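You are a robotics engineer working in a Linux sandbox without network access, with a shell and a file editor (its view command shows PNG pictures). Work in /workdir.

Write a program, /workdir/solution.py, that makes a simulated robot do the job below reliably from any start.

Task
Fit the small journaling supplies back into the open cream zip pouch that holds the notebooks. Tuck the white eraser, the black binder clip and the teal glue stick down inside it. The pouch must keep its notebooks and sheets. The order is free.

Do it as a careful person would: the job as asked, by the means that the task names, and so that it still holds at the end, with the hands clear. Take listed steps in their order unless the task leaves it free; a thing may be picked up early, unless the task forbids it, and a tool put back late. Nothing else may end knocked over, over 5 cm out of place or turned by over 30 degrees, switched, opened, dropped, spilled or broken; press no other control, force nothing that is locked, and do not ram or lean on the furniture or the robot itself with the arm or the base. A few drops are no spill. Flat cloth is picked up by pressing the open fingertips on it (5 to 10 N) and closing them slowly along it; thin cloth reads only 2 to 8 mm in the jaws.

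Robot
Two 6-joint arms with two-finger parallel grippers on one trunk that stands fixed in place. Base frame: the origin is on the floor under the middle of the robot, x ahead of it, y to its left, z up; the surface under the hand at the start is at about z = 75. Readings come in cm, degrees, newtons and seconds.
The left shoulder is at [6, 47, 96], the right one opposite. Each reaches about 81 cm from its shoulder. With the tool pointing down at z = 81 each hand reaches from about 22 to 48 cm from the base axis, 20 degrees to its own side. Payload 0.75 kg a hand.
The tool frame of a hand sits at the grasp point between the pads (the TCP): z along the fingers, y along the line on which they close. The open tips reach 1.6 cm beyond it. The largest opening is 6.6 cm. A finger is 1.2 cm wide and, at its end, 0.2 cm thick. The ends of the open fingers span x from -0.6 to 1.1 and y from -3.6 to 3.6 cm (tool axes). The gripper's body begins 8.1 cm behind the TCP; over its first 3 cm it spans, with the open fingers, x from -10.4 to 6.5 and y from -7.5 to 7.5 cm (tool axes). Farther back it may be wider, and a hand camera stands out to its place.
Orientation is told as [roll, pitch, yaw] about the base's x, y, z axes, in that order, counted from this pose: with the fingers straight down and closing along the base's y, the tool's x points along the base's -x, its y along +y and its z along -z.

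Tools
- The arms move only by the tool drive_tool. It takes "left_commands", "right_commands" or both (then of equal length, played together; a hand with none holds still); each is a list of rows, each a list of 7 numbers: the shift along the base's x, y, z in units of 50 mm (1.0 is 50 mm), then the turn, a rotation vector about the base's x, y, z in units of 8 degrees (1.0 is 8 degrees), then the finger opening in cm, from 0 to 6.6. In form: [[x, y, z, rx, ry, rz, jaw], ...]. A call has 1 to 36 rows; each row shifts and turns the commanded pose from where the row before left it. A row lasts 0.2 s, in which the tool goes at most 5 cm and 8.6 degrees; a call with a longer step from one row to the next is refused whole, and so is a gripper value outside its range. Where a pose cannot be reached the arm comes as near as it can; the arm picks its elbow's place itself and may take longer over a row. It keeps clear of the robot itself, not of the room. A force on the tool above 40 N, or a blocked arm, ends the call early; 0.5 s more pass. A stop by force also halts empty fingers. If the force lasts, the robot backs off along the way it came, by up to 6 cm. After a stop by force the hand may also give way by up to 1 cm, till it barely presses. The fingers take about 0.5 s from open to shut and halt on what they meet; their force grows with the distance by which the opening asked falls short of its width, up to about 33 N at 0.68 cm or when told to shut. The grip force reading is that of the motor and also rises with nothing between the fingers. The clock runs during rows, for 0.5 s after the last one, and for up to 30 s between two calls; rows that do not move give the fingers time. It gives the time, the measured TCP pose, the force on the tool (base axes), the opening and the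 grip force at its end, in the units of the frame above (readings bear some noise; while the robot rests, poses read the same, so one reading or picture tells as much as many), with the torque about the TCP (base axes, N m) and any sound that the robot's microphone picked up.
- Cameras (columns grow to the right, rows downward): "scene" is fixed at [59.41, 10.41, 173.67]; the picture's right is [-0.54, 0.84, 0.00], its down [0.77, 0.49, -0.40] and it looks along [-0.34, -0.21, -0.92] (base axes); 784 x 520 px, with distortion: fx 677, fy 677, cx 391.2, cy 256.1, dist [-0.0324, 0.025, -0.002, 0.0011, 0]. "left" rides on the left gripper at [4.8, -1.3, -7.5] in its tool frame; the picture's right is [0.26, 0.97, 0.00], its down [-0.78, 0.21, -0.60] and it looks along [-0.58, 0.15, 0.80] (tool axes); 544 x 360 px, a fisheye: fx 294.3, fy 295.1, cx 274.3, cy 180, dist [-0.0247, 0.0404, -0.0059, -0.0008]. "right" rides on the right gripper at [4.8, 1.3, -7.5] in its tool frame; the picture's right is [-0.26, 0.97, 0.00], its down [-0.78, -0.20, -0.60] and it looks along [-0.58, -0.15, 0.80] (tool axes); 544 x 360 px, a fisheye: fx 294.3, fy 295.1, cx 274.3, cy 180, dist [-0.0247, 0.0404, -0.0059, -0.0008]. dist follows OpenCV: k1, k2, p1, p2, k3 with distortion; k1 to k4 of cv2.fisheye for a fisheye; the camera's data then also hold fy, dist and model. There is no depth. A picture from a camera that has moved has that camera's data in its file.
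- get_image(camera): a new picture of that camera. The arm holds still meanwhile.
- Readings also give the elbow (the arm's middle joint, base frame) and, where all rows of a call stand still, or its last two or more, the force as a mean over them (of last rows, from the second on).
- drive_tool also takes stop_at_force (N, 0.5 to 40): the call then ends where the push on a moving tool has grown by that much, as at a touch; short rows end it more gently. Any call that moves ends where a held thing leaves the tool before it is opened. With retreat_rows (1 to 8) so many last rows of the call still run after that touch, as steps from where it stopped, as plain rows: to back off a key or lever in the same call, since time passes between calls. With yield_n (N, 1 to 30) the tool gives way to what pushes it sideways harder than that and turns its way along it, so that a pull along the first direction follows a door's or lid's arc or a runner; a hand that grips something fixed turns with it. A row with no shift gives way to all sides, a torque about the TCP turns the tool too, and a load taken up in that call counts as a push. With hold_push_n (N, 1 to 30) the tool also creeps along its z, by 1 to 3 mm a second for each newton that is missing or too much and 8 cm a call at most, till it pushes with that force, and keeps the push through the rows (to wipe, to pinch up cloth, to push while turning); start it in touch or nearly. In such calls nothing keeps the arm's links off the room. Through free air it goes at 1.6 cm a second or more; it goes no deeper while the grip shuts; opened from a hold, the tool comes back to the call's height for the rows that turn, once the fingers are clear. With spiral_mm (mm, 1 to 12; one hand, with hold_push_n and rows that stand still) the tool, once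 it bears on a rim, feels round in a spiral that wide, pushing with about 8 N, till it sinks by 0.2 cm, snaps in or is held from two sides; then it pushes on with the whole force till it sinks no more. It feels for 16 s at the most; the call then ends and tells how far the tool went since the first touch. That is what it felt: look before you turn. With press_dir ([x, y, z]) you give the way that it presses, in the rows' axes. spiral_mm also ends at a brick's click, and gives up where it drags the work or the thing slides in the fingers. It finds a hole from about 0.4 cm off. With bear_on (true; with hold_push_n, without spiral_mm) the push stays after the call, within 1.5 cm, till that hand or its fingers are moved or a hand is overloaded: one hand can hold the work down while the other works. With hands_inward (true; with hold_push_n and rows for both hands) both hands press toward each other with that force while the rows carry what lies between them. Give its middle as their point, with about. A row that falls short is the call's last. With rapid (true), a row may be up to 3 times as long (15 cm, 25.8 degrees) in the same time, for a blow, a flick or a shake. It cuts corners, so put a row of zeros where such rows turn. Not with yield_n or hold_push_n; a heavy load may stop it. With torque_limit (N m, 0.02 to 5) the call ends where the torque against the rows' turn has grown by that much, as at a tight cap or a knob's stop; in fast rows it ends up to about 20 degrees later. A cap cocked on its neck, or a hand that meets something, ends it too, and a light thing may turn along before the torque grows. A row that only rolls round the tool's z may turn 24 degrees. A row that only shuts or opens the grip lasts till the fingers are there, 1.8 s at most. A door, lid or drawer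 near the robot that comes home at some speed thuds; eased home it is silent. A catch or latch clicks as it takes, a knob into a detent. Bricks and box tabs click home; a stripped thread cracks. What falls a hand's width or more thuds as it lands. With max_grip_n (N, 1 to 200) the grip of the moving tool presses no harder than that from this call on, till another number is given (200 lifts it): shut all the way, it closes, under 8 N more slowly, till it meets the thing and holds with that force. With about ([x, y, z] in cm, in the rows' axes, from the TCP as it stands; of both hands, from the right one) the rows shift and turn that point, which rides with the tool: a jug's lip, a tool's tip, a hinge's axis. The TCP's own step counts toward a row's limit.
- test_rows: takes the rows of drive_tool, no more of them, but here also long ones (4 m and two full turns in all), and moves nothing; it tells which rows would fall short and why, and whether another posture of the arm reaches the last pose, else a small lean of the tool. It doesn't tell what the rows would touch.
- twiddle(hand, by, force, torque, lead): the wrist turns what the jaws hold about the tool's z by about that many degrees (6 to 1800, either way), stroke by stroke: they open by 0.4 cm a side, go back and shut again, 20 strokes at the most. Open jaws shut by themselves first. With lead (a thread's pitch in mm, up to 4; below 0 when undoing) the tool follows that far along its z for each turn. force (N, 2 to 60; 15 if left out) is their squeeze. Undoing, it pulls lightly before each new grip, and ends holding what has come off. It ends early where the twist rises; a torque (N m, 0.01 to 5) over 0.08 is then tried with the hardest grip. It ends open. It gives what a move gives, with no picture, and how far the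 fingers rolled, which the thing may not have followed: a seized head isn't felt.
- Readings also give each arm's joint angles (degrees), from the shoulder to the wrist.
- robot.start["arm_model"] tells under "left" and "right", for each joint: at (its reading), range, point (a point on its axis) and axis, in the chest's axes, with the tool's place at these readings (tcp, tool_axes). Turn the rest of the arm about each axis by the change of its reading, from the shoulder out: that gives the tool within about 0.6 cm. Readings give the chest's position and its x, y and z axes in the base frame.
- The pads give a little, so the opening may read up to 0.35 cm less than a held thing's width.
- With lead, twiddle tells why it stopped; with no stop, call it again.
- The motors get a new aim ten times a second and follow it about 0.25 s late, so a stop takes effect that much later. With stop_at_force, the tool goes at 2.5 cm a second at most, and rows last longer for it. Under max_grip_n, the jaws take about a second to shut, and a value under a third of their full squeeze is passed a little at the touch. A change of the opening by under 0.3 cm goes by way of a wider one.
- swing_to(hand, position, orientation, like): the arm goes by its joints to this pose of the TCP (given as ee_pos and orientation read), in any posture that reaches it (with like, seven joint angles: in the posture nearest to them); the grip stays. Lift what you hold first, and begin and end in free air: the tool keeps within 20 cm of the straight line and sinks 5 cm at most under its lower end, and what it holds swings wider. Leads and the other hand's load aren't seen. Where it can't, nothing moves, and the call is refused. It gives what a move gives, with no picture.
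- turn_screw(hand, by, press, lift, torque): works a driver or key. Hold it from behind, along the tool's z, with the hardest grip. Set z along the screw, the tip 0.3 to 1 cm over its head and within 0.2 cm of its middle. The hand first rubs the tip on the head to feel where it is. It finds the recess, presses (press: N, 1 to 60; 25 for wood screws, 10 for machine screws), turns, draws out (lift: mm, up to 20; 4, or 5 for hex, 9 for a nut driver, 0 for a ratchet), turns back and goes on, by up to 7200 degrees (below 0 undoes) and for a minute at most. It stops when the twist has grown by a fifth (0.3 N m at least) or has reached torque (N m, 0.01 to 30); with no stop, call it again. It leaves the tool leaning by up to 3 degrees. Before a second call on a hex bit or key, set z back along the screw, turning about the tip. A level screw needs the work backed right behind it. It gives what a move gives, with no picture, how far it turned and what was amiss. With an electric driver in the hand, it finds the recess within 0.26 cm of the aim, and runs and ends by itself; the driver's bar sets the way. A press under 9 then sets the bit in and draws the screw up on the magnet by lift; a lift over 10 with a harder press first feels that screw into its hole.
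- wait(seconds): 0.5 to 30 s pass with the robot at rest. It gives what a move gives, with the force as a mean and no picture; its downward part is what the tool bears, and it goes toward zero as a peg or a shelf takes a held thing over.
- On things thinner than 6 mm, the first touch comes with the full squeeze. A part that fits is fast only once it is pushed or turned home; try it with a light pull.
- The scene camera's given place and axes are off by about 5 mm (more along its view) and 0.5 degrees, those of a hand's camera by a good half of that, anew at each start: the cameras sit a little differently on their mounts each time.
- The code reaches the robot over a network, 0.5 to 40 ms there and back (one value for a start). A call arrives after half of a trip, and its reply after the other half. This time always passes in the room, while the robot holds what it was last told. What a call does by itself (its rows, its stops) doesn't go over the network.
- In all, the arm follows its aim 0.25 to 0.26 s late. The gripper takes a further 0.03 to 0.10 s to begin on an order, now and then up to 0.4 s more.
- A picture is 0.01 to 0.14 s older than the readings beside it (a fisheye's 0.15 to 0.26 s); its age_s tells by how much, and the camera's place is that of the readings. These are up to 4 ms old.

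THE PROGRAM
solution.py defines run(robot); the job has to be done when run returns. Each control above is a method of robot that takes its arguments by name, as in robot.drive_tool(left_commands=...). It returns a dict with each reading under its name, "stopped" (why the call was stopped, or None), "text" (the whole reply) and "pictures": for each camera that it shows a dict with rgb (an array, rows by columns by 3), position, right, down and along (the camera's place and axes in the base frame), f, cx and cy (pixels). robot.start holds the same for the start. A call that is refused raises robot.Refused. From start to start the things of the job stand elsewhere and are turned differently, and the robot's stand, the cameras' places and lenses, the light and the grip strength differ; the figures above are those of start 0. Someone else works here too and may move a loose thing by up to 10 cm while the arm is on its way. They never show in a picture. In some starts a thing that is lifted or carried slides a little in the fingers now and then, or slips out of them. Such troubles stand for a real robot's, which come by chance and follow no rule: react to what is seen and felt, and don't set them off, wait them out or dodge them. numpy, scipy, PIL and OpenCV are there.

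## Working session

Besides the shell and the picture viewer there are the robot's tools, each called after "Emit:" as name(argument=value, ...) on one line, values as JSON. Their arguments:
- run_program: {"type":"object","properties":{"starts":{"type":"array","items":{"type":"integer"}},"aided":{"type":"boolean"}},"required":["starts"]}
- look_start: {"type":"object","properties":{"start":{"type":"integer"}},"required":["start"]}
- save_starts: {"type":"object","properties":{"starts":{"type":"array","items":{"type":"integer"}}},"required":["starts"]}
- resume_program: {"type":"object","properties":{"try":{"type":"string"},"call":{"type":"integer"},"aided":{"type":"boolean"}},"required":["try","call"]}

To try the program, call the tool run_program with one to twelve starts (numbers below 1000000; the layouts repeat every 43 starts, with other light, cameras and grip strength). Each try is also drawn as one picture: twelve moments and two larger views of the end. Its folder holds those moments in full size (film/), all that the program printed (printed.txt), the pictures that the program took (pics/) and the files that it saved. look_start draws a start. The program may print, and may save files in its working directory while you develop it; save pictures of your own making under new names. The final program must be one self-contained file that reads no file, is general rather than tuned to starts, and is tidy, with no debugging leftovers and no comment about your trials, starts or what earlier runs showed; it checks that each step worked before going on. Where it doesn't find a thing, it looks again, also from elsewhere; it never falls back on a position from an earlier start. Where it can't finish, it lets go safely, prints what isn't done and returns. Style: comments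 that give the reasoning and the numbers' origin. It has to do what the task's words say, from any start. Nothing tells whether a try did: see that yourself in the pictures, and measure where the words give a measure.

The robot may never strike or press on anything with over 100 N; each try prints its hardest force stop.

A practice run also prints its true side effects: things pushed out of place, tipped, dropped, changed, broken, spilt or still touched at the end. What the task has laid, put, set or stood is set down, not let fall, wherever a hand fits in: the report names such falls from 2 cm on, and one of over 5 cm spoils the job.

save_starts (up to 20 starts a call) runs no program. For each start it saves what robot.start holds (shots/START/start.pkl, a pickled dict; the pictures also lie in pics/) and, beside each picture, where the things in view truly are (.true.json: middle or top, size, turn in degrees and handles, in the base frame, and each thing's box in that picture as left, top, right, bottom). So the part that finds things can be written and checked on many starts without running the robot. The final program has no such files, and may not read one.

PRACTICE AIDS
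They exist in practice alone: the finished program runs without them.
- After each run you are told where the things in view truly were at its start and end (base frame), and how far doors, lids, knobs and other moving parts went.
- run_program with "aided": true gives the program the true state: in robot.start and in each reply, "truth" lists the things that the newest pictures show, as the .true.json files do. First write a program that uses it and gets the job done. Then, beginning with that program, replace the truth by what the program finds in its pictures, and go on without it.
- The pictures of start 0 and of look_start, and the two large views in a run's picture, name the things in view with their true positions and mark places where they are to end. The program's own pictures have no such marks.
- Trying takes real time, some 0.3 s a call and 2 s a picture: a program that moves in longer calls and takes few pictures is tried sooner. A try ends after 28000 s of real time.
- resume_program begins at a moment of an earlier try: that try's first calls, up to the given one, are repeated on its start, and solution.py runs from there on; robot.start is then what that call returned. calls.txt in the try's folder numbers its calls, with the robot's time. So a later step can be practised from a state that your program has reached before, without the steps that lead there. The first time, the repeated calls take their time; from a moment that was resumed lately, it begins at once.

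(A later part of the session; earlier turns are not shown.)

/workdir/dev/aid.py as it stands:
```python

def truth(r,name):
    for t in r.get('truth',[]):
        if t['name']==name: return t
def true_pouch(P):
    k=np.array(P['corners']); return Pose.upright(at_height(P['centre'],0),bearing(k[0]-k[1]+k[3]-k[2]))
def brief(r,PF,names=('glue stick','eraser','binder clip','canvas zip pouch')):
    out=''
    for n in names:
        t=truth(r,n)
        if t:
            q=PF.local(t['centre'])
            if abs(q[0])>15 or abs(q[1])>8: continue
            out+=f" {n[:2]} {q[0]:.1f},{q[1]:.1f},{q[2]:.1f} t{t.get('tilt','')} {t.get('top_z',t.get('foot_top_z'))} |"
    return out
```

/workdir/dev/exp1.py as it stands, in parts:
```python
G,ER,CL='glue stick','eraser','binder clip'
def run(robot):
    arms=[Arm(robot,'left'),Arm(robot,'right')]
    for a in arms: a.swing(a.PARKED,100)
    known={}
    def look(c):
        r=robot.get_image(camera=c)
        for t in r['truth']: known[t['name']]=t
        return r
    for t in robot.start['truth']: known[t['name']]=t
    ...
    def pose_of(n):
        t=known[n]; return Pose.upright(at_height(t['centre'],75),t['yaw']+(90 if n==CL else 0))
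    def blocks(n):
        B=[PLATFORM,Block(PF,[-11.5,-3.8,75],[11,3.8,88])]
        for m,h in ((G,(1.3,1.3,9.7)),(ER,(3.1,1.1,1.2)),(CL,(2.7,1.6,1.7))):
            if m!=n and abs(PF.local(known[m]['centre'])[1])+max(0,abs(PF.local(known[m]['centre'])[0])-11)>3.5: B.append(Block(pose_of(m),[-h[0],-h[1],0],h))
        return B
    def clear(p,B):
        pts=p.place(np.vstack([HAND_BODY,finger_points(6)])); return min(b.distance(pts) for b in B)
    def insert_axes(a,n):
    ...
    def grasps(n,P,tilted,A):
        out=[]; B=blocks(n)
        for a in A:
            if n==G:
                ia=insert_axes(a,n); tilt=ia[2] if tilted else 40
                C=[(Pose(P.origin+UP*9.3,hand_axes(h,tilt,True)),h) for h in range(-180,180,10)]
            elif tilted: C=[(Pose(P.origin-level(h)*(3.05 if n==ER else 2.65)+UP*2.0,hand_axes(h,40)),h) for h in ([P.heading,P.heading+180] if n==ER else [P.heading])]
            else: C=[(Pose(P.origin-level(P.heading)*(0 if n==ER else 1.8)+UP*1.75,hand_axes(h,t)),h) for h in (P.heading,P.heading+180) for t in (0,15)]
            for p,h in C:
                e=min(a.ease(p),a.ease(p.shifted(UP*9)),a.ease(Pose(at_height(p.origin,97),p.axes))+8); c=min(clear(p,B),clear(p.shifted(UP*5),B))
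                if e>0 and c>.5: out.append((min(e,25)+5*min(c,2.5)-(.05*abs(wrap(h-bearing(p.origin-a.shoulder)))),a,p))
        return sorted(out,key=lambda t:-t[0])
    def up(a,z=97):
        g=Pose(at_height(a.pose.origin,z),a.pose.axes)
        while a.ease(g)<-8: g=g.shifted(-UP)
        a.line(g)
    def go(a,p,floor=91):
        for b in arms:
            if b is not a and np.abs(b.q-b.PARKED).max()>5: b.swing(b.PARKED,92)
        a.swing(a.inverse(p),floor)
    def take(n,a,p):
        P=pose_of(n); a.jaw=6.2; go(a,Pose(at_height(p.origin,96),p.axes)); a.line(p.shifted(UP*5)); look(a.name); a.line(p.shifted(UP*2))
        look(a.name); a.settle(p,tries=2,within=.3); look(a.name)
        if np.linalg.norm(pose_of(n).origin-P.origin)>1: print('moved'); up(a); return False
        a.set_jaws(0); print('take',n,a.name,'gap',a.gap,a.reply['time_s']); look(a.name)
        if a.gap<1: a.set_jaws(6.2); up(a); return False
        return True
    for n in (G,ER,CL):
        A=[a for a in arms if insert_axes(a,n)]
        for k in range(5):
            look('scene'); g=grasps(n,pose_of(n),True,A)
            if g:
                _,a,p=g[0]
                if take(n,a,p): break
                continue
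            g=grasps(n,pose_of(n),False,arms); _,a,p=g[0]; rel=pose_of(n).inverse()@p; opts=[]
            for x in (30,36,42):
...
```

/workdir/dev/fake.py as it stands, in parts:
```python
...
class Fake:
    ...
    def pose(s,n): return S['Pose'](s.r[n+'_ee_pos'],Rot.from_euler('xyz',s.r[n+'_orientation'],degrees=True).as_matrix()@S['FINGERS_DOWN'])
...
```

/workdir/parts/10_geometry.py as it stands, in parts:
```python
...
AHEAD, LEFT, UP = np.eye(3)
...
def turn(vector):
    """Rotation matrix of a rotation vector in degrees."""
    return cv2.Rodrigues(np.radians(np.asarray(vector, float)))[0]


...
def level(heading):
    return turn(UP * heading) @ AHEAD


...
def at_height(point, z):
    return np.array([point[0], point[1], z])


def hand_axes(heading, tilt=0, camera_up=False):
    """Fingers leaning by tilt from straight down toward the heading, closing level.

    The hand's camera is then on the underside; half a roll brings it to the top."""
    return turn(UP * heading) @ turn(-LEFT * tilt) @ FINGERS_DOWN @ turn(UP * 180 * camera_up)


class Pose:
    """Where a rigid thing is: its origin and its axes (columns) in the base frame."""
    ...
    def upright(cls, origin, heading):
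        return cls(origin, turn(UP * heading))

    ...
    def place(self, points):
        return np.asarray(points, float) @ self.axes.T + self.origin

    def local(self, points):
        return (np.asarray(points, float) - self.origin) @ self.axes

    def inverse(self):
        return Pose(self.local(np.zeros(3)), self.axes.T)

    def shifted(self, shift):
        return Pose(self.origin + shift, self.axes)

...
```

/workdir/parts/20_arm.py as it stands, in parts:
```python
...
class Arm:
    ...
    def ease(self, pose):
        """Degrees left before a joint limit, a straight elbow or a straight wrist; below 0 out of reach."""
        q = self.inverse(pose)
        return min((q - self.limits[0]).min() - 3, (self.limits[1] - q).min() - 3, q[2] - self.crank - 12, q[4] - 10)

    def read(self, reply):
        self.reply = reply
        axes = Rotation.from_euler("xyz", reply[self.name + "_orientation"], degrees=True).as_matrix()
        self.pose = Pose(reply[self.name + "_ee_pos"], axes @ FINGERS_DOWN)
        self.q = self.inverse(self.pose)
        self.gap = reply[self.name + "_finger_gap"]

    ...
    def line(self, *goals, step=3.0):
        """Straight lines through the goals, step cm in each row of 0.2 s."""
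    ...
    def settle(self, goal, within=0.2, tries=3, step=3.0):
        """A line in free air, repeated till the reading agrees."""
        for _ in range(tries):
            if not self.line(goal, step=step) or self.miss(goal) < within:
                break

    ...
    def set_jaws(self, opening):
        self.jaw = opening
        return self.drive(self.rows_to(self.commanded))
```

View /workdir/view/m.png

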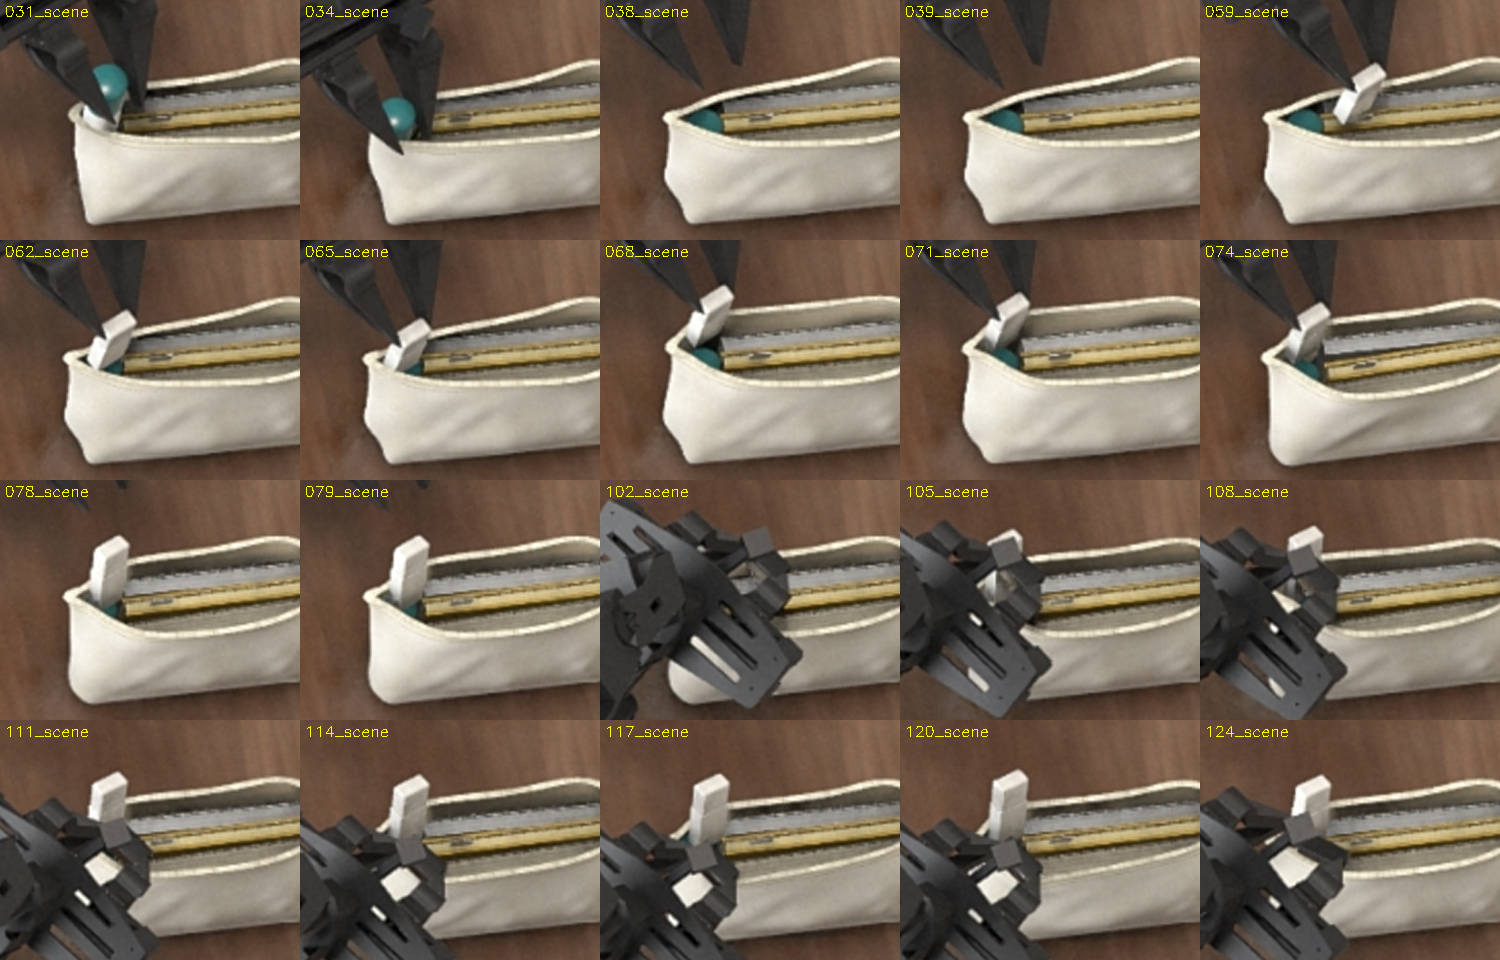

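```bash
cd /workdir; python - <<'E'
s=open('dev/exp1.py').read()
i=s.index("    for n in (G,ER,CL):\n        A=")
head=s[:i].replace("Pose(P.origin+UP*9.3,hand_axes(h,tilt,True))","Pose(P.origin+UP*9.0+level(h)*.4,hand_axes(h,tilt,True))")
head=head.replace("def run(robot):","import builtins\nLOG=open('log.txt','w')\ndef print(*a): builtins.print(*a,file=LOG,flush=True)\ndef run(robot):")
open('dev/exp_head.py','w').write(head+'''    def fetch(n,A=None):
        A=A or [a for a in arms if insert_axes(a,n)]
        for k in range(5):
            look('scene'); g=grasps(n,pose_of(n),True,A)
            if g:
                _,a,p=g[0]
                if take(n,a,p): up(a); return a
                continue
            g=grasps(n,pose_of(n),False,arms); _,a,p=g[0]; rel=pose_of(n).inverse()@p; opts=[]
            for x in (30,36,42):
                for y in range(-24,25,8):
                    for h in range(-90,91,30):
                        S=Pose.upright([x,y,75],h); q=S@rel; gg=grasps(n,S,True,A)
                        if gg and min(a.ease(q),a.ease(q.shifted(UP*10)))>5 and clear(q,blocks(n))>2: opts.append((gg[0][0]-.1*np.linalg.norm(S.origin-p.origin),q))
            q=max(opts,key=lambda t:t[0])[1]
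            if take(n,a,p):
                up(a,95); go(a,Pose(at_height(q.origin,95),q.axes)); a.line(q.shifted(UP*2)); a.line(q,step=1); a.set_jaws(6); up(a); print('relayed')
    class Held:
        def __init__(s,n,a,hd=None,tilt=None):
            s.n,s.a=n,a; _,h0,t0,_=insert_axes(a,n); hd=hd or h0; tilt=tilt or t0; s.L={G:9.7,ER:6.2,CL:5.3}[n]
            s.R=hand_axes(PF.heading-a.side*hd,tilt,True); s.h=level(PF.heading-a.side*hd)
            p=Pose(PF.place([-5.5,0.2,100 if n==G else 96])-s.h*(0 if n==G else 1.7),s.R); go(a,p,92); a.settle(p,tries=1)
            t=truth(look(a.name),n) or truth(look('scene'),n)
            print(n,a.name,hd,tilt,a.q.round(),t['yaw'],t['tilt'],t['foot_top_z']); s.measure(t); print('off',(s.off@s.h).round(1),s.off[2].round(1))
        def measure(s,t): s.off=s.a.pose.origin-at_height(t['centre'],t['centre'][2]-s.L/2)
        def put(s,u,v,z,tries=1,step=.5,fix=False):
            a=s.a; g=Pose(PF.place([u,v,z])+s.off,s.R); a.settle(g,tries=tries,step=step,within=.15); r=look(a.name)
            print((u,v,round(z,1)),PF.local(PF.origin+a.pose.origin-g.origin).round(1),'Fz',a.reply[a.name+'_contact_force'][2],brief(r,PF,s.names))
            if fix and truth(r,s.n): s.measure(truth(r,s.n))
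            return a.pose.origin[2]-g.origin[2]
        names=(G,ER,CL,'canvas zip pouch')
        def down(s,u,v,*zs):
            for z in zs:
                if s.put(u,v,z)>1.0: look('scene'); print('blocked'); return False
            look('scene'); return True
        def release(s):
            a=s.a; a.set_jaws(a.gap+.8); a.line(a.pose.shifted(-2*s.R[:,2]+UP),a.pose.shifted(-3*s.R[:,2]+5*UP),step=1); look('scene'); print('END',brief(look(a.name),PF,s.names),a.reply['time_s'])
''')
E
cat > dev/exp2.py <<'E'
    mode={(39.2,2.4):'A',(24.8,11.2):'B',(46.7,18.6):'B2',(32.2,-20.8):'C',(36.3,-0.7):'D'}[tuple(known[ER]['centre'][:2])]; print(mode)
    if mode in 'CD':
        H=Held(ER,fetch(ER,arms[1:]),85,50); H.names=(ER,'canvas zip pouch','yellow notebook','grey notebook','white memo book')
        v0,v1=(-1.4,.4) if mode=='C' else (1.55,.1)
        H.put(-4,v0,87.3,2,1.5,True); H.put(-4,v0,85.8,2); H.put(-4,v1,85.8); ok=H.down(-4,v1,84.5,83,81.5,80.3)
        if ok: H.release()
        return
    a=fetch(ER); H=Held(ER,a); s=a.side
    H.put(-5.5,.2,86.9,2,1.5,True); H.put(-8.4,.2,86.7); H.down(-8.4,.2,83)
    if mode=='B2': H.R=turn(PF.axes[:,0]*s*20)@H.R; H.put(-8.3,s*1.2,83); H.down(-8.3,s*1.2,81.3)
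    else: H.put(-8.1,s*2.4,82.5); H.down(-8.1,s*2.4,81)
    H.release()
    H=Held(G,fetch(G)); H.put(-5.5,.2,87,2,1.5,True); H.put(-5.5,.2,86.6); H.put(-8.7,.2,86.5); 
    if not H.down(-8.7,.2,85,82.5): return
    H.put(-8.6,-s*2.1,82.3)
    if not H.down(-8.6,-s*2.1,80.3): H.put(-8.6,-s*2.9,82.3); H.down(-8.6,-s*2.9,80.3)
    H.put(-8.6,-s*1.0,80); H.down(-8.6,-s*1.0,78.7); H.release()
    a=fetch(CL); H=Held(CL,a)
    H.put(-5.5,.2,86.9,2,1.5,True); H.put(-8.1,.2,86.7); H.put(-7.9,s*1.4,86.2); H.down(-7.9,s*1.4,84,82.5,81.5); H.release()
E
cat parts/10_geometry.py parts/20_arm.py dev/aid.py dev/exp_head.py dev/exp2.py > solution.py; python dev/fake.py 7 9 25 3 14; rm -f log.txt
```

```text
== 7
cpu 0.4
== 9
cpu 0.3
== 25
cpu 0.3
== 3
cpu 0.1
== 14
cpu 0.1
```

Emit:
run_program(starts=[7,9,25,3,14], aided=true)

```text
start 7: the program ran to its end; ended at 115 s after 109 calls; force stops 0; side effects: none; picture: runs/014_start7/film.png
truly, at the start (base frame, cm): glue stick middle [29.7, 17.6, 79.8], turned 120.0 degrees; canvas zip pouch middle [62.1, -0.5, 80.8]; eraser middle [39.2, 2.4, 75.6], turned -164.0 degrees; binder clip middle [29.6, -21.2, 75.8], turned 25.0 degrees; pen middle [51.0, -27.1, 76.0], turned -142.0 degrees; pink sticker book cover middle [54.4, -23.4, 75.5], turned to -0.0 degrees (shut 0.0, open 180.0); pink sticker book middle [54.3, -23.3, 75.2], turned -45.0 degrees; mesh pen pouch middle [53.2, -28.5, 76.5]; brush pen middle [53.7, -27.7, 76.1], turned 43.0 degrees; sticker sheet middle [61.3, -3.0, 80.7], its own corners [[55.5, -2.3, 75.1], [67.0, -3.9, 75.1], [67.1, -3.5, 86.2], [55.6, -2.0, 86.2]], 10% lying open; sticker sheet middle [61.3, -2.8, 80.5], its own corners [[55.2, -2.1, 75.1], [67.3, -3.7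, 75.1], [67.4, -3.5, 85.9], [55.3, -1.9, 85.9]], 10% lying open; highlighter middle [55.9, -28.7, 76.5], turned 43.0 degrees; grey notebook middle [62.0, -2.0, 80.2], turned 83.0 degrees; grey notebook cover middle [62.2, -1.2, 80.3], turned to -0.0 degrees (shut 0.0, open 180.0); yellow notebook middle [62.7, -0.6, 80.8], turned 82.0 degrees; white memo book cover middle [63.0, 1.7, 80.4], turned to -0.0 degrees (shut 0.0, open 180.0)
truly, at the end (base frame, cm): glue stick middle [48.9, 7.0, 76.3], turned 26.0 degrees; canvas zip pouch middle [62.0, -0.5, 80.1]; eraser middle [54.4, 0.0, 79.1], turned 88.0 degrees; binder clip middle [54.0, -0.9, 85.0], turned 133.0 degrees; sticker sheet middle [61.3, -3.1, 80.7], its own corners [[55.6, -2.6, 75.1], [67.1, -4.1, 75.1], [67.1, -3.5, 86.2], [55.6, -2.1, 86.2]], 11% lying open; sticker sheet middle [61.4, -2.9, 80.5], its own corners [[55.3, -2.3, 75.1], [67.4, -3.8, 75.1], [67.4, -3.5, 85.9], [55.3, -2.1, 85.9]], 10% lying open; kraft card middle [61.7, -3.3, 80.7], its own corners [[57.2, -3.0, 75.1], [66.2, -4.0, 75.1], [66.2, -3.5, 86.3], [57.3, -2.5, 86.3]], 13% lying open; grey notebook middle [62.2, -2.1, 80.2], turned 84.0 degrees; grey notebook cover middle [62.3, -1.3, 80.3], turned to -0.0 degrees (shut 0.0, open 180.0); yellow notebook cover middle [62.9, -0.1, 80.7], turned to -0.0 degrees (shut 0.0, open 180.0); yellow notebook middle [62.8, -0.7, 80.8], turned 83.0 degrees; white memo book middle [62.8, 0.7, 80.3], turned 88.0 degrees; white memo book cover middle [62.9, 1.3, 80.4], turned to -0.0 degrees (shut 0.0, open 180.0); black sticker album middle [62.9, 1.5, 79.9], turned 91.0 degrees; black sticker album cover middle [62.9, 1.8, 80.0], turned to -0.0 degrees (shut 0.0, open 180.0); zip pull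 middle [70.5, -2.8, 86.9], turned to 25.0 degrees (shut 0.0, open 25.0)
truly, parts that move: pink sticker book cover turns from 0 (shut) to 180 (open) degrees: -0 at the start, -0 to -0 on the way, -0 at the end; grey notebook cover turns from 0 (shut) to 180 (open) degrees: -0 at the start, -0 to -0 on the way, -0 at the end; white memo book cover turns from 0 (shut) to 180 (open) degrees: -0 at the start, -0 to -0 on the way, -0 at the end; yellow notebook cover turns from 0 (shut) to 180 (open) degrees: 0 at the start, 0 to 0 on the way, -0 at the end; black sticker album cover turns from 0 (shut) to 180 (open) degrees: -0 at the start, -0 to -0 on the way, -0 at the end; zip pull turns from 0 (shut) to 25 (open) degrees: -5.5 at the start, -5.5 to 25 on the way, 25 at the end; lobster clasp turns from 0 (shut) to 110 (open) degrees: -1.4 at the start, -15.2 to -0.6 on the way, -15.2 at the end; key ring turns from 0 (shut) to 120 (open) degrees: -4.1 at the start, -29.9 to -4.1 on the way, -29.9 at the end

start 9: the program ran to its end; ended at 114 s after 117 calls; force stops 0; side effects: pouch slider was pushed out of place; memo book was pushed out of place; yellow notebook was pushed out of place; sticker album was pushed out of place; grey notebook was pushed out of place; pouch was pushed out of place; picture: runs/014_start9/film.png
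truly, at the start (base frame, cm): glue stick middle [33.7, 13.7, 79.8], turned 144.0 degrees; canvas zip pouch middle [57.1, -0.5, 80.8]; eraser middle [24.8, 11.2, 75.6], turned 82.0 degrees; binder clip middle [32.6, -22.7, 75.8], turned -9.0 degrees; pen middle [46.0, -27.1, 76.0], turned -142.0 degrees; pink sticker book cover middle [49.4, -23.4, 75.5], turned to -0.0 degrees (shut 0.0, open 180.0); mesh pen pouch middle [48.2, -28.5, 76.5]; pink sticker book middle [49.3, -23.3, 75.2], turned -45.0 degrees; brush pen middle [48.7, -27.7, 76.1], turned 43.0 degrees; highlighter middle [50.9, -28.7, 76.5], turned 43.0 degrees; sticker sheet middle [56.3, -3.0, 80.7], its own corners [[50.5, -2.3, 75.1], [62.0, -3.9, 75.1], [62.1, -3.5, 86.2], [50.6, -2.0, 86.2]], 10% lying open; grey notebook middle [57.0, -2.0, 80.2], turned 83.0 degrees; pen middle [51.2, -31.0, 76.1], turned -137.0 degrees; grey notebook cover middle [57.2, -1.2, 80.3], turned to -0.0 degrees (shut 0.0, open 180.0); yellow notebook middle [57.7, -0.6, 80.8], turned 82.0 degrees; yellow notebook cover middle [57.8, 0.1, 80.7], turned to 0.0 degrees (shut 0.0, open 180.0)
truly, at the end (base frame, cm): glue stick middle [46.0, -11.2, 76.4], turned 164.0 degrees; canvas zip pouch middle [55.2, -8.2, 77.7]; binder clip middle [49.6, 2.1, 75.8], turned -177.0 degrees; black sticker album middle [56.3, -7.7, 79.7], turned -109.0 degrees; white memo book cover middle [56.2, -8.2, 79.4], turned to -0.0 degrees (shut 0.0, open 180.0); white memo book middle [56.2, -8.1, 78.8], turned -108.0 degrees; yellow notebook cover middle [56.0, -8.3, 78.1], turned to -0.0 degrees (shut 0.0, open 180.0); yellow notebook middle [56.0, -8.4, 77.4], turned -105.0 degrees; grey notebook cover middle [56.1, -8.6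, 76.9], turned to -0.0 degrees (shut 0.0, open 180.0); grey notebook middle [56.1, -8.6, 76.0], turned -101.0 degrees; sticker sheet middle [55.2, -8.8, 75.2], its own corners [[50.2, -2.4, 75.2], [62.2, -4.6, 75.2], [60.3, -15.2, 75.3], [48.3, -13.0, 75.3]], 100% lying open; sticker sheet middle [55.2, -9.0, 75.2], its own corners [[50.4, -2.5, 75.2], [61.8, -4.5, 75.2], [60.0, -15.4, 75.2], [48.5, -13.5, 75.2]], 100% lying open; kraft card middle [55.5, -9.2, 75.1], its own corners [[52.0, -3.0, 75.1], [60.9, -4.5, 75.1], [59.0, -15.5, 75.2], [50.2, -14.0, 75.2]], 100% lying open; pouch zip slider middle [62.5, -16.8, 77.2], turned 155.0 degrees; lobster clasp middle [64.8, -13.1, 76.0], turned to 4.8 degrees (shut 0.0, open 110.0); zip pull middle [62.8, -16.4, 76.0], turned to 24.3 degrees (shut 0.0, open 25.0)
truly, parts that move: pink sticker book cover turns from 0 (shut) to 180 (open) degrees: -0 at the start, -0 to -0 on the way, -0 at the end; grey notebook cover turns from 0 (shut) to 180 (open) degrees: -0 at the start, -0 to -0 on the way, -0 at the end; yellow notebook cover turns from 0 (shut) to 180 (open) degrees: 0 at the start, 0 to 0 on the way, -0 at the end; black sticker album cover turns from 0 (shut) to 180 (open) degrees: -0 at the start, -0 to -0 on the way, -0 at the end; white memo book cover turns from 0 (shut) to 180 (open) degrees: -0 at the start, -0 to -0 on the way, -0 at the end; zip pull turns from 0 (shut) to 25 (open) degrees: -5.5 at the start, -5.5 to 25 on the way, 24.3 at the end; key ring turns from 0 (shut) to 120 (open) degrees: -3.4 at the start, -29 to -3.4 on the way, -29 at the end; lobster clasp turns from 0 (shut) to 110 (open) degrees: -1.4 at the start, -15.8 to 5 on the way, 4.8 at the end

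start 25: the program ran to its end; ended at 230 s after 138 calls; force stops 0; side effects: none; picture: runs/014_start25/film.png
truly, at the start (base frame, cm): glue stick middle [31.1, 30.0, 79.8], turned 138.0 degrees; canvas zip pouch middle [62.1, 4.5, 80.8]; eraser middle [46.7, 18.6, 75.6], turned -79.0 degrees; binder clip middle [25.5, 8.2, 75.8], turned -179.0 degrees; sticker sheet middle [61.3, 2.0, 80.7], its own corners [[55.5, 2.7, 75.1], [67.0, 1.1, 75.1], [67.1, 1.5, 86.2], [55.6, 3.0, 86.2]], 10% lying open; sticker sheet middle [61.3, 2.2, 80.5], its own corners [[55.2, 2.9, 75.1], [67.3, 1.3, 75.1], [67.4, 1.5, 85.9], [55.3, 3.1, 85.9]], 10% lying open; pen middle [51.0, -22.1, 76.0], turned -142.0 degrees; kraft card middle [61.6, 1.8, 80.7], its own corners [[57.2, 2.2, 75.1], [66.1, 1.1, 75.1], [66.1, 1.5, 86.3], [57.2, 2.6, 86.3]], 12% lying open; pink sticker book cover middle [54.4, -18.4, 75.5], turned to -0.0 degrees (shut 0.0, open 180.0); grey notebook middle [62.0, 3.0, 80.2], turned 83.0 degrees; pink sticker book middle [54.3, -18.3, 75.2], turned -45.0 degrees; grey notebook cover middle [62.2, 3.8, 80.3], turned to -0.0 degrees (shut 0.0, open 180.0); yellow notebook middle [62.7, 4.4, 80.8], turned 82.0 degrees; yellow notebook cover middle [62.8, 5.1, 80.7], turned to 0.0 degrees (shut 0.0, open 180.0); mesh pen pouch middle [53.2, -23.5, 76.5]; brush pen middle [53.7, -22.7, 76.1], turned 43.0 degrees
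truly, at the end (base frame, cm): glue stick middle [30.0, 30.1, 79.8], turned 134.0 degrees; canvas zip pouch middle [62.2, 4.5, 80.8]; binder clip middle [50.5, 13.9, 75.8], turned -12.0 degrees; white memo book cover middle [63.0, 6.6, 80.4], turned to -0.0 degrees (shut 0.0, open 180.0); yellow notebook cover middle [62.9, 5.0, 80.7], turned to 0.0 degrees (shut 0.0, open 180.0); white memo book middle [62.9, 6.0, 80.3], turned -97.0 degrees; black sticker album cover middle [63.0, 7.1, 80.0], turned to -0.0 degrees (shut 0.0, open 180.0); black sticker album middle [62.9, 6.9, 79.9], turned -97.0 degrees; yellow notebook middle [62.8, 4.3, 80.8], turned 83.0 degrees; sticker sheet middle [61.4, 2.1, 80.7], its own corners [[55.7, 2.6, 75.1], [67.2, 1.1, 75.1], [67.2, 1.6, 86.2], [55.7, 3.1, 86.2]], 11% lying open; grey notebook cover middle [62.2, 3.8, 80.3], turned to -0.0 degrees (shut 0.0, open 180.0); sticker sheet middle [61.4, 2.2, 80.5], its own corners [[55.3, 2.9, 75.1], [67.4, 1.3, 75.1], [67.5, 1.6, 85.9], [55.4, 3.2, 85.9]], 10% lying open; kraft card middle [61.7, 1.9, 80.7], its own corners [[57.2, 2.2, 75.1], [66.2, 1.1, 75.1], [66.2, 1.6, 86.3], [57.3, 2.7, 86.3]], 12% lying open; grey notebook middle [62.1, 3.0, 80.2], turned 83.0 degrees; pouch zip slider middle [71.5, 3.5, 87.4], turned 172.0 degrees; zip pull middle [71.3, 2.4, 86.8], turned to 25.0 degrees (shut 0.0, open 25.0)
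truly, parts that move: pink sticker book cover turns from 0 (shut) to 180 (open) degrees: -0 at the start, -0 to -0 on the way, -0 at the end; grey notebook cover turns from 0 (shut) to 180 (open) degrees: -0 at the start, -0 to -0 on the way, -0 at the end; yellow notebook cover turns from 0 (shut) to 180 (open) degrees: 0 at the start, 0 to 0 on the way, 0 at the end; white memo book cover turns from 0 (shut) to 180 (open) degrees: -0 at the start, -0 to -0 on the way, -0 at the end; zip pull turns from 0 (shut) to 25 (open) degrees: -5.5 at the start, -5.5 to 25 on the way, 25 at the end; black sticker album cover turns from 0 (shut) to 180 (open) degrees: -0 at the start, -0 to -0 on the way, -0 at the end; key ring turns from 0 (shut) to 120 (open) degrees: -25.6 at the start, -26.5 to -5.9 on the way, -5.9 at the end; lobster clasp turns from 0 (shut) to 110 (open) degrees: -7 at the start, -7 to -7 on the way, -7 at the end

start 3: the program ran to its end; ended at 31 s after 27 calls; force stops 0; side effects: eraser is still touched; picture: runs/014_start3/film.png
truly, at the start (base frame, cm): glue stick middle [34.6, 3.3, 79.8], turned 26.0 degrees; canvas zip pouch middle [57.1, -5.5, 80.8]; eraser middle [32.2, -20.8, 75.6], turned -65.0 degrees; binder clip middle [35.0, -42.1, 75.8], turned 72.0 degrees; index card middle [39.8, 61.0, 75.0], its own corners [[36.1, 66.2, 75.0], [36.1, 55.7, 75.0], [43.5, 55.7, 75.0], [43.5, 66.2, 75.0]], 100% lying open; chipboard card middle [55.0, 48.0, 75.1], turned -86.0 degrees; sketch pad middle [51.0, 64.0, 75.4], turned -90.0 degrees; rubber stamp middle [69.5, 45.0, 78.9], turned -82.0 degrees; ink pad middle [71.0, 56.5, 75.8], turned -90.0 degrees; pen middle [46.0, -32.1, 76.0], turned -142.0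 degrees; mesh pen pouch middle [48.2, -33.5, 76.5]; brush pen middle [48.7, -32.7, 76.1], turned 43.0 degrees; highlighter middle [50.9, -33.7, 76.5], turned 43.0 degrees; pink sticker book cover middle [49.4, -28.4, 75.5], turned to -0.0 degrees (shut 0.0, open 180.0); rubber stamp middle [76.0, 45.5, 78.9], turned -96.0 degrees; pink sticker book middle [49.3, -28.3, 75.2], turned -45.0 degrees
truly, at the end (base frame, cm): glue stick middle [34.6, 3.3, 79.8], turned 26.0 degrees; canvas zip pouch middle [57.2, -5.1, 80.8]; eraser middle [53.4, -4.4, 89.0], turned -112.0 degrees; binder clip middle [35.0, -42.1, 75.8], turned 72.0 degrees; sticker sheet middle [56.4, -7.3, 80.7], its own corners [[50.5, -7.3, 75.2], [62.0, -8.9, 75.2], [62.2, -7.2, 86.2], [50.7, -5.7, 86.1]], 22% lying open; kraft card middle [56.7, -7.5, 80.7], its own corners [[52.2, -7.8, 75.2], [61.1, -8.9, 75.2], [61.2, -7.1, 86.3], [52.3, -6.0, 86.2]], 23% lying open; sticker sheet middle [56.4, -7.2, 80.5], its own corners [[50.2, -7.1, 75.1], [62.3, -8.7, 75.2], [62.5, -7.2, 85.9], [50.4, -5.7, 85.9]], 20% lying open; grey notebook middle [57.1, -6.4, 80.3], turned 83.0 degrees; grey notebook cover middle [57.2, -5.6, 80.2], turned to -0.0 degrees (shut 0.0, open 180.0); yellow notebook cover middle [57.9, -4.3, 80.6], turned to -0.0 degrees (shut 0.0, open 180.0); yellow notebook middle [57.9, -4.9, 80.8], turned 83.0 degrees; white memo book middle [57.9, -3.4, 80.3], turned 82.0 degrees; white memo book cover middle [58.0, -2.8, 80.3], turned to -0.0 degrees (shut 0.0, open 180.0); black sticker album middle [58.0, -2.6, 79.9], turned 82.0 degrees; black sticker album cover middle [58.0, -2.3, 79.9], turned to -0.0 degrees (shut 0.0, open 180.0); zip pull middle [65.8, -6.5, 87.0], turned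 to 25.0 degrees (shut 0.0, open 25.0)
truly, parts that move: pink sticker book cover turns from 0 (shut) to 180 (open) degrees: -0 at the start, -0 to -0 on the way, -0 at the end; yellow notebook cover turns from 0 (shut) to 180 (open) degrees: 0 at the start, 0 to 0 on the way, -0 at the end; grey notebook cover turns from 0 (shut) to 180 (open) degrees: -0 at the start, -0 to -0 on the way, -0 at the end; white memo book cover turns from 0 (shut) to 180 (open) degrees: -0 at the start, -0 to -0 on the way, -0 at the end; zip pull turns from 0 (shut) to 25 (open) degrees: -5.5 at the start, -5.5 to 25 on the way, 25 at the end; lobster clasp turns from 0 (shut) to 110 (open) degrees: -1.4 at the start, -1.4 to -1.4 on the way, -1.4 at the end; key ring turns from 0 (shut) to 120 (open) degrees: -3.5 at the start, -28.6 to -3.4 on the way, -28.6 at the end; black sticker album cover turns from 0 (shut) to 180 (open) degrees: -0 at the start, -0 to -0 on the way, -0 at the end

start 14: the program ran to its end; ended at 82 s after 44 calls; force stops 0; side effects: none; picture: runs/014_start14/film.png
truly, at the start (base frame, cm): glue stick middle [30.0, 20.8, 79.8], turned -174.0 degrees; canvas zip pouch middle [57.1, -5.5, 80.8]; eraser middle [36.3, -0.7, 75.6], turned -151.0 degrees; binder clip middle [31.4, -25.8, 75.8], turned 80.0 degrees; sticker sheet middle [56.3, -7.9, 80.7], its own corners [[50.5, -7.3, 75.1], [62.0, -8.9, 75.1], [62.1, -8.5, 86.2], [50.6, -7.0, 86.2]], 10% lying open; white memo book cover middle [58.0, -3.3, 80.4], turned to -0.0 degrees (shut 0.0, open 180.0); sticker sheet middle [56.3, -7.8, 80.5], its own corners [[50.2, -7.1, 75.1], [62.3, -8.7, 75.1], [62.4, -8.5, 85.9], [50.3, -6.9, 85.9]], 10% lying open; black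 sticker album cover middle [57.9, -2.8, 80.0], turned to -0.0 degrees (shut 0.0, open 180.0); kraft card middle [56.6, -8.2, 80.7], its own corners [[52.2, -7.8, 75.1], [61.1, -8.9, 75.1], [61.1, -8.5, 86.3], [52.2, -7.4, 86.3]], 12% lying open; black sticker album middle [57.9, -3.0, 79.9], turned -97.0 degrees; white memo book middle [57.9, -3.9, 80.3], turned -90.0 degrees; yellow notebook cover middle [57.8, -4.9, 80.7], turned to 0.0 degrees (shut 0.0, open 180.0); grey notebook cover middle [57.2, -6.2, 80.3], turned to -0.0 degrees (shut 0.0, open 180.0); yellow notebook middle [57.7, -5.6, 80.8], turned 82.0 degrees; grey notebook middle [57.0, -7.0, 80.2], turned 83.0 degrees; pen middle [46.0, -32.1, 76.0], turned -142.0 degrees
truly, at the end (base frame, cm): glue stick middle [30.0, 20.8, 79.8], turned -174.0 degrees; canvas zip pouch middle [57.1, -5.5, 80.8]; eraser middle [36.0, -1.6, 75.6], turned -153.0 degrees; binder clip middle [31.4, -25.8, 75.8], turned 80.0 degrees; zip pull middle [65.9, -7.8, 87.7], turned to -5.5 degrees (shut 0.0, open 25.0); key ring middle [65.6, -9.2, 86.8], turned to -3.5 degrees (shut 0.0, open 120.0); pouch zip slider middle [66.3, -6.4, 87.5], turned 168.0 degrees; lobster clasp middle [65.7, -10.3, 84.7], turned to -1.4 degrees (shut 0.0, open 110.0); kraft card middle [56.6, -8.2, 80.7], its own corners [[52.2, -7.8, 75.1], [61.1, -8.9, 75.1], [61.1, -8.5, 86.3], [52.2, -7.4, 86.3]], 12% lying open; sticker sheet middle [56.3, -7.9, 80.7], its own corners [[50.5, -7.3, 75.1], [62.0, -8.9, 75.1], [62.1, -8.5, 86.2], [50.6, -7.0, 86.2]], 10% lying open; sticker sheet middle [56.3, -7.8, 80.5], its own corners [[50.2, -7.1, 75.1], [62.3, -8.7, 75.1], [62.4, -8.5, 85.9], [50.3, -6.9, 85.9]], 10% lying open; grey notebook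 middle [57.0, -7.0, 80.2], turned 83.0 degrees; yellow notebook middle [57.7, -5.6, 80.8], turned 82.0 degrees; grey notebook cover middle [57.2, -6.2, 80.3], turned to -0.0 degrees (shut 0.0, open 180.0); yellow notebook cover middle [57.8, -4.9, 80.7], turned to 0.0 degrees (shut 0.0, open 180.0); white memo book middle [57.9, -3.9, 80.3], turned -90.0 degrees
truly, parts that move: white memo book cover turns from 0 (shut) to 180 (open) degrees: -0 at the start, -0 to -0 on the way, -0 at the end; black sticker album cover turns from 0 (shut) to 180 (open) degrees: -0 at the start, -0 to -0 on the way, -0 at the end; yellow notebook cover turns from 0 (shut) to 180 (open) degrees: 0 at the start, 0 to 0 on the way, 0 at the end; grey notebook cover turns from 0 (shut) to 180 (open) degrees: -0 at the start, -0 to -0 on the way, -0 at the end; zip pull turns from 0 (shut) to 25 (open) degrees: -5.5 at the start, -5.5 to -5.5 on the way, -5.5 at the end; pink sticker book cover turns from 0 (shut) to 180 (open) degrees: -0 at the start, -0 to -0 on the way, -0 at the end; key ring turns from 0 (shut) to 120 (open) degrees: -3.5 at the start, -3.5 to -3.5 on the way, -3.5 at the end; lobster clasp turns from 0 (shut) to 110 (open) degrees: -1.4 at the start, -1.4 to -1.4 on the way, -1.4 at the end
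```

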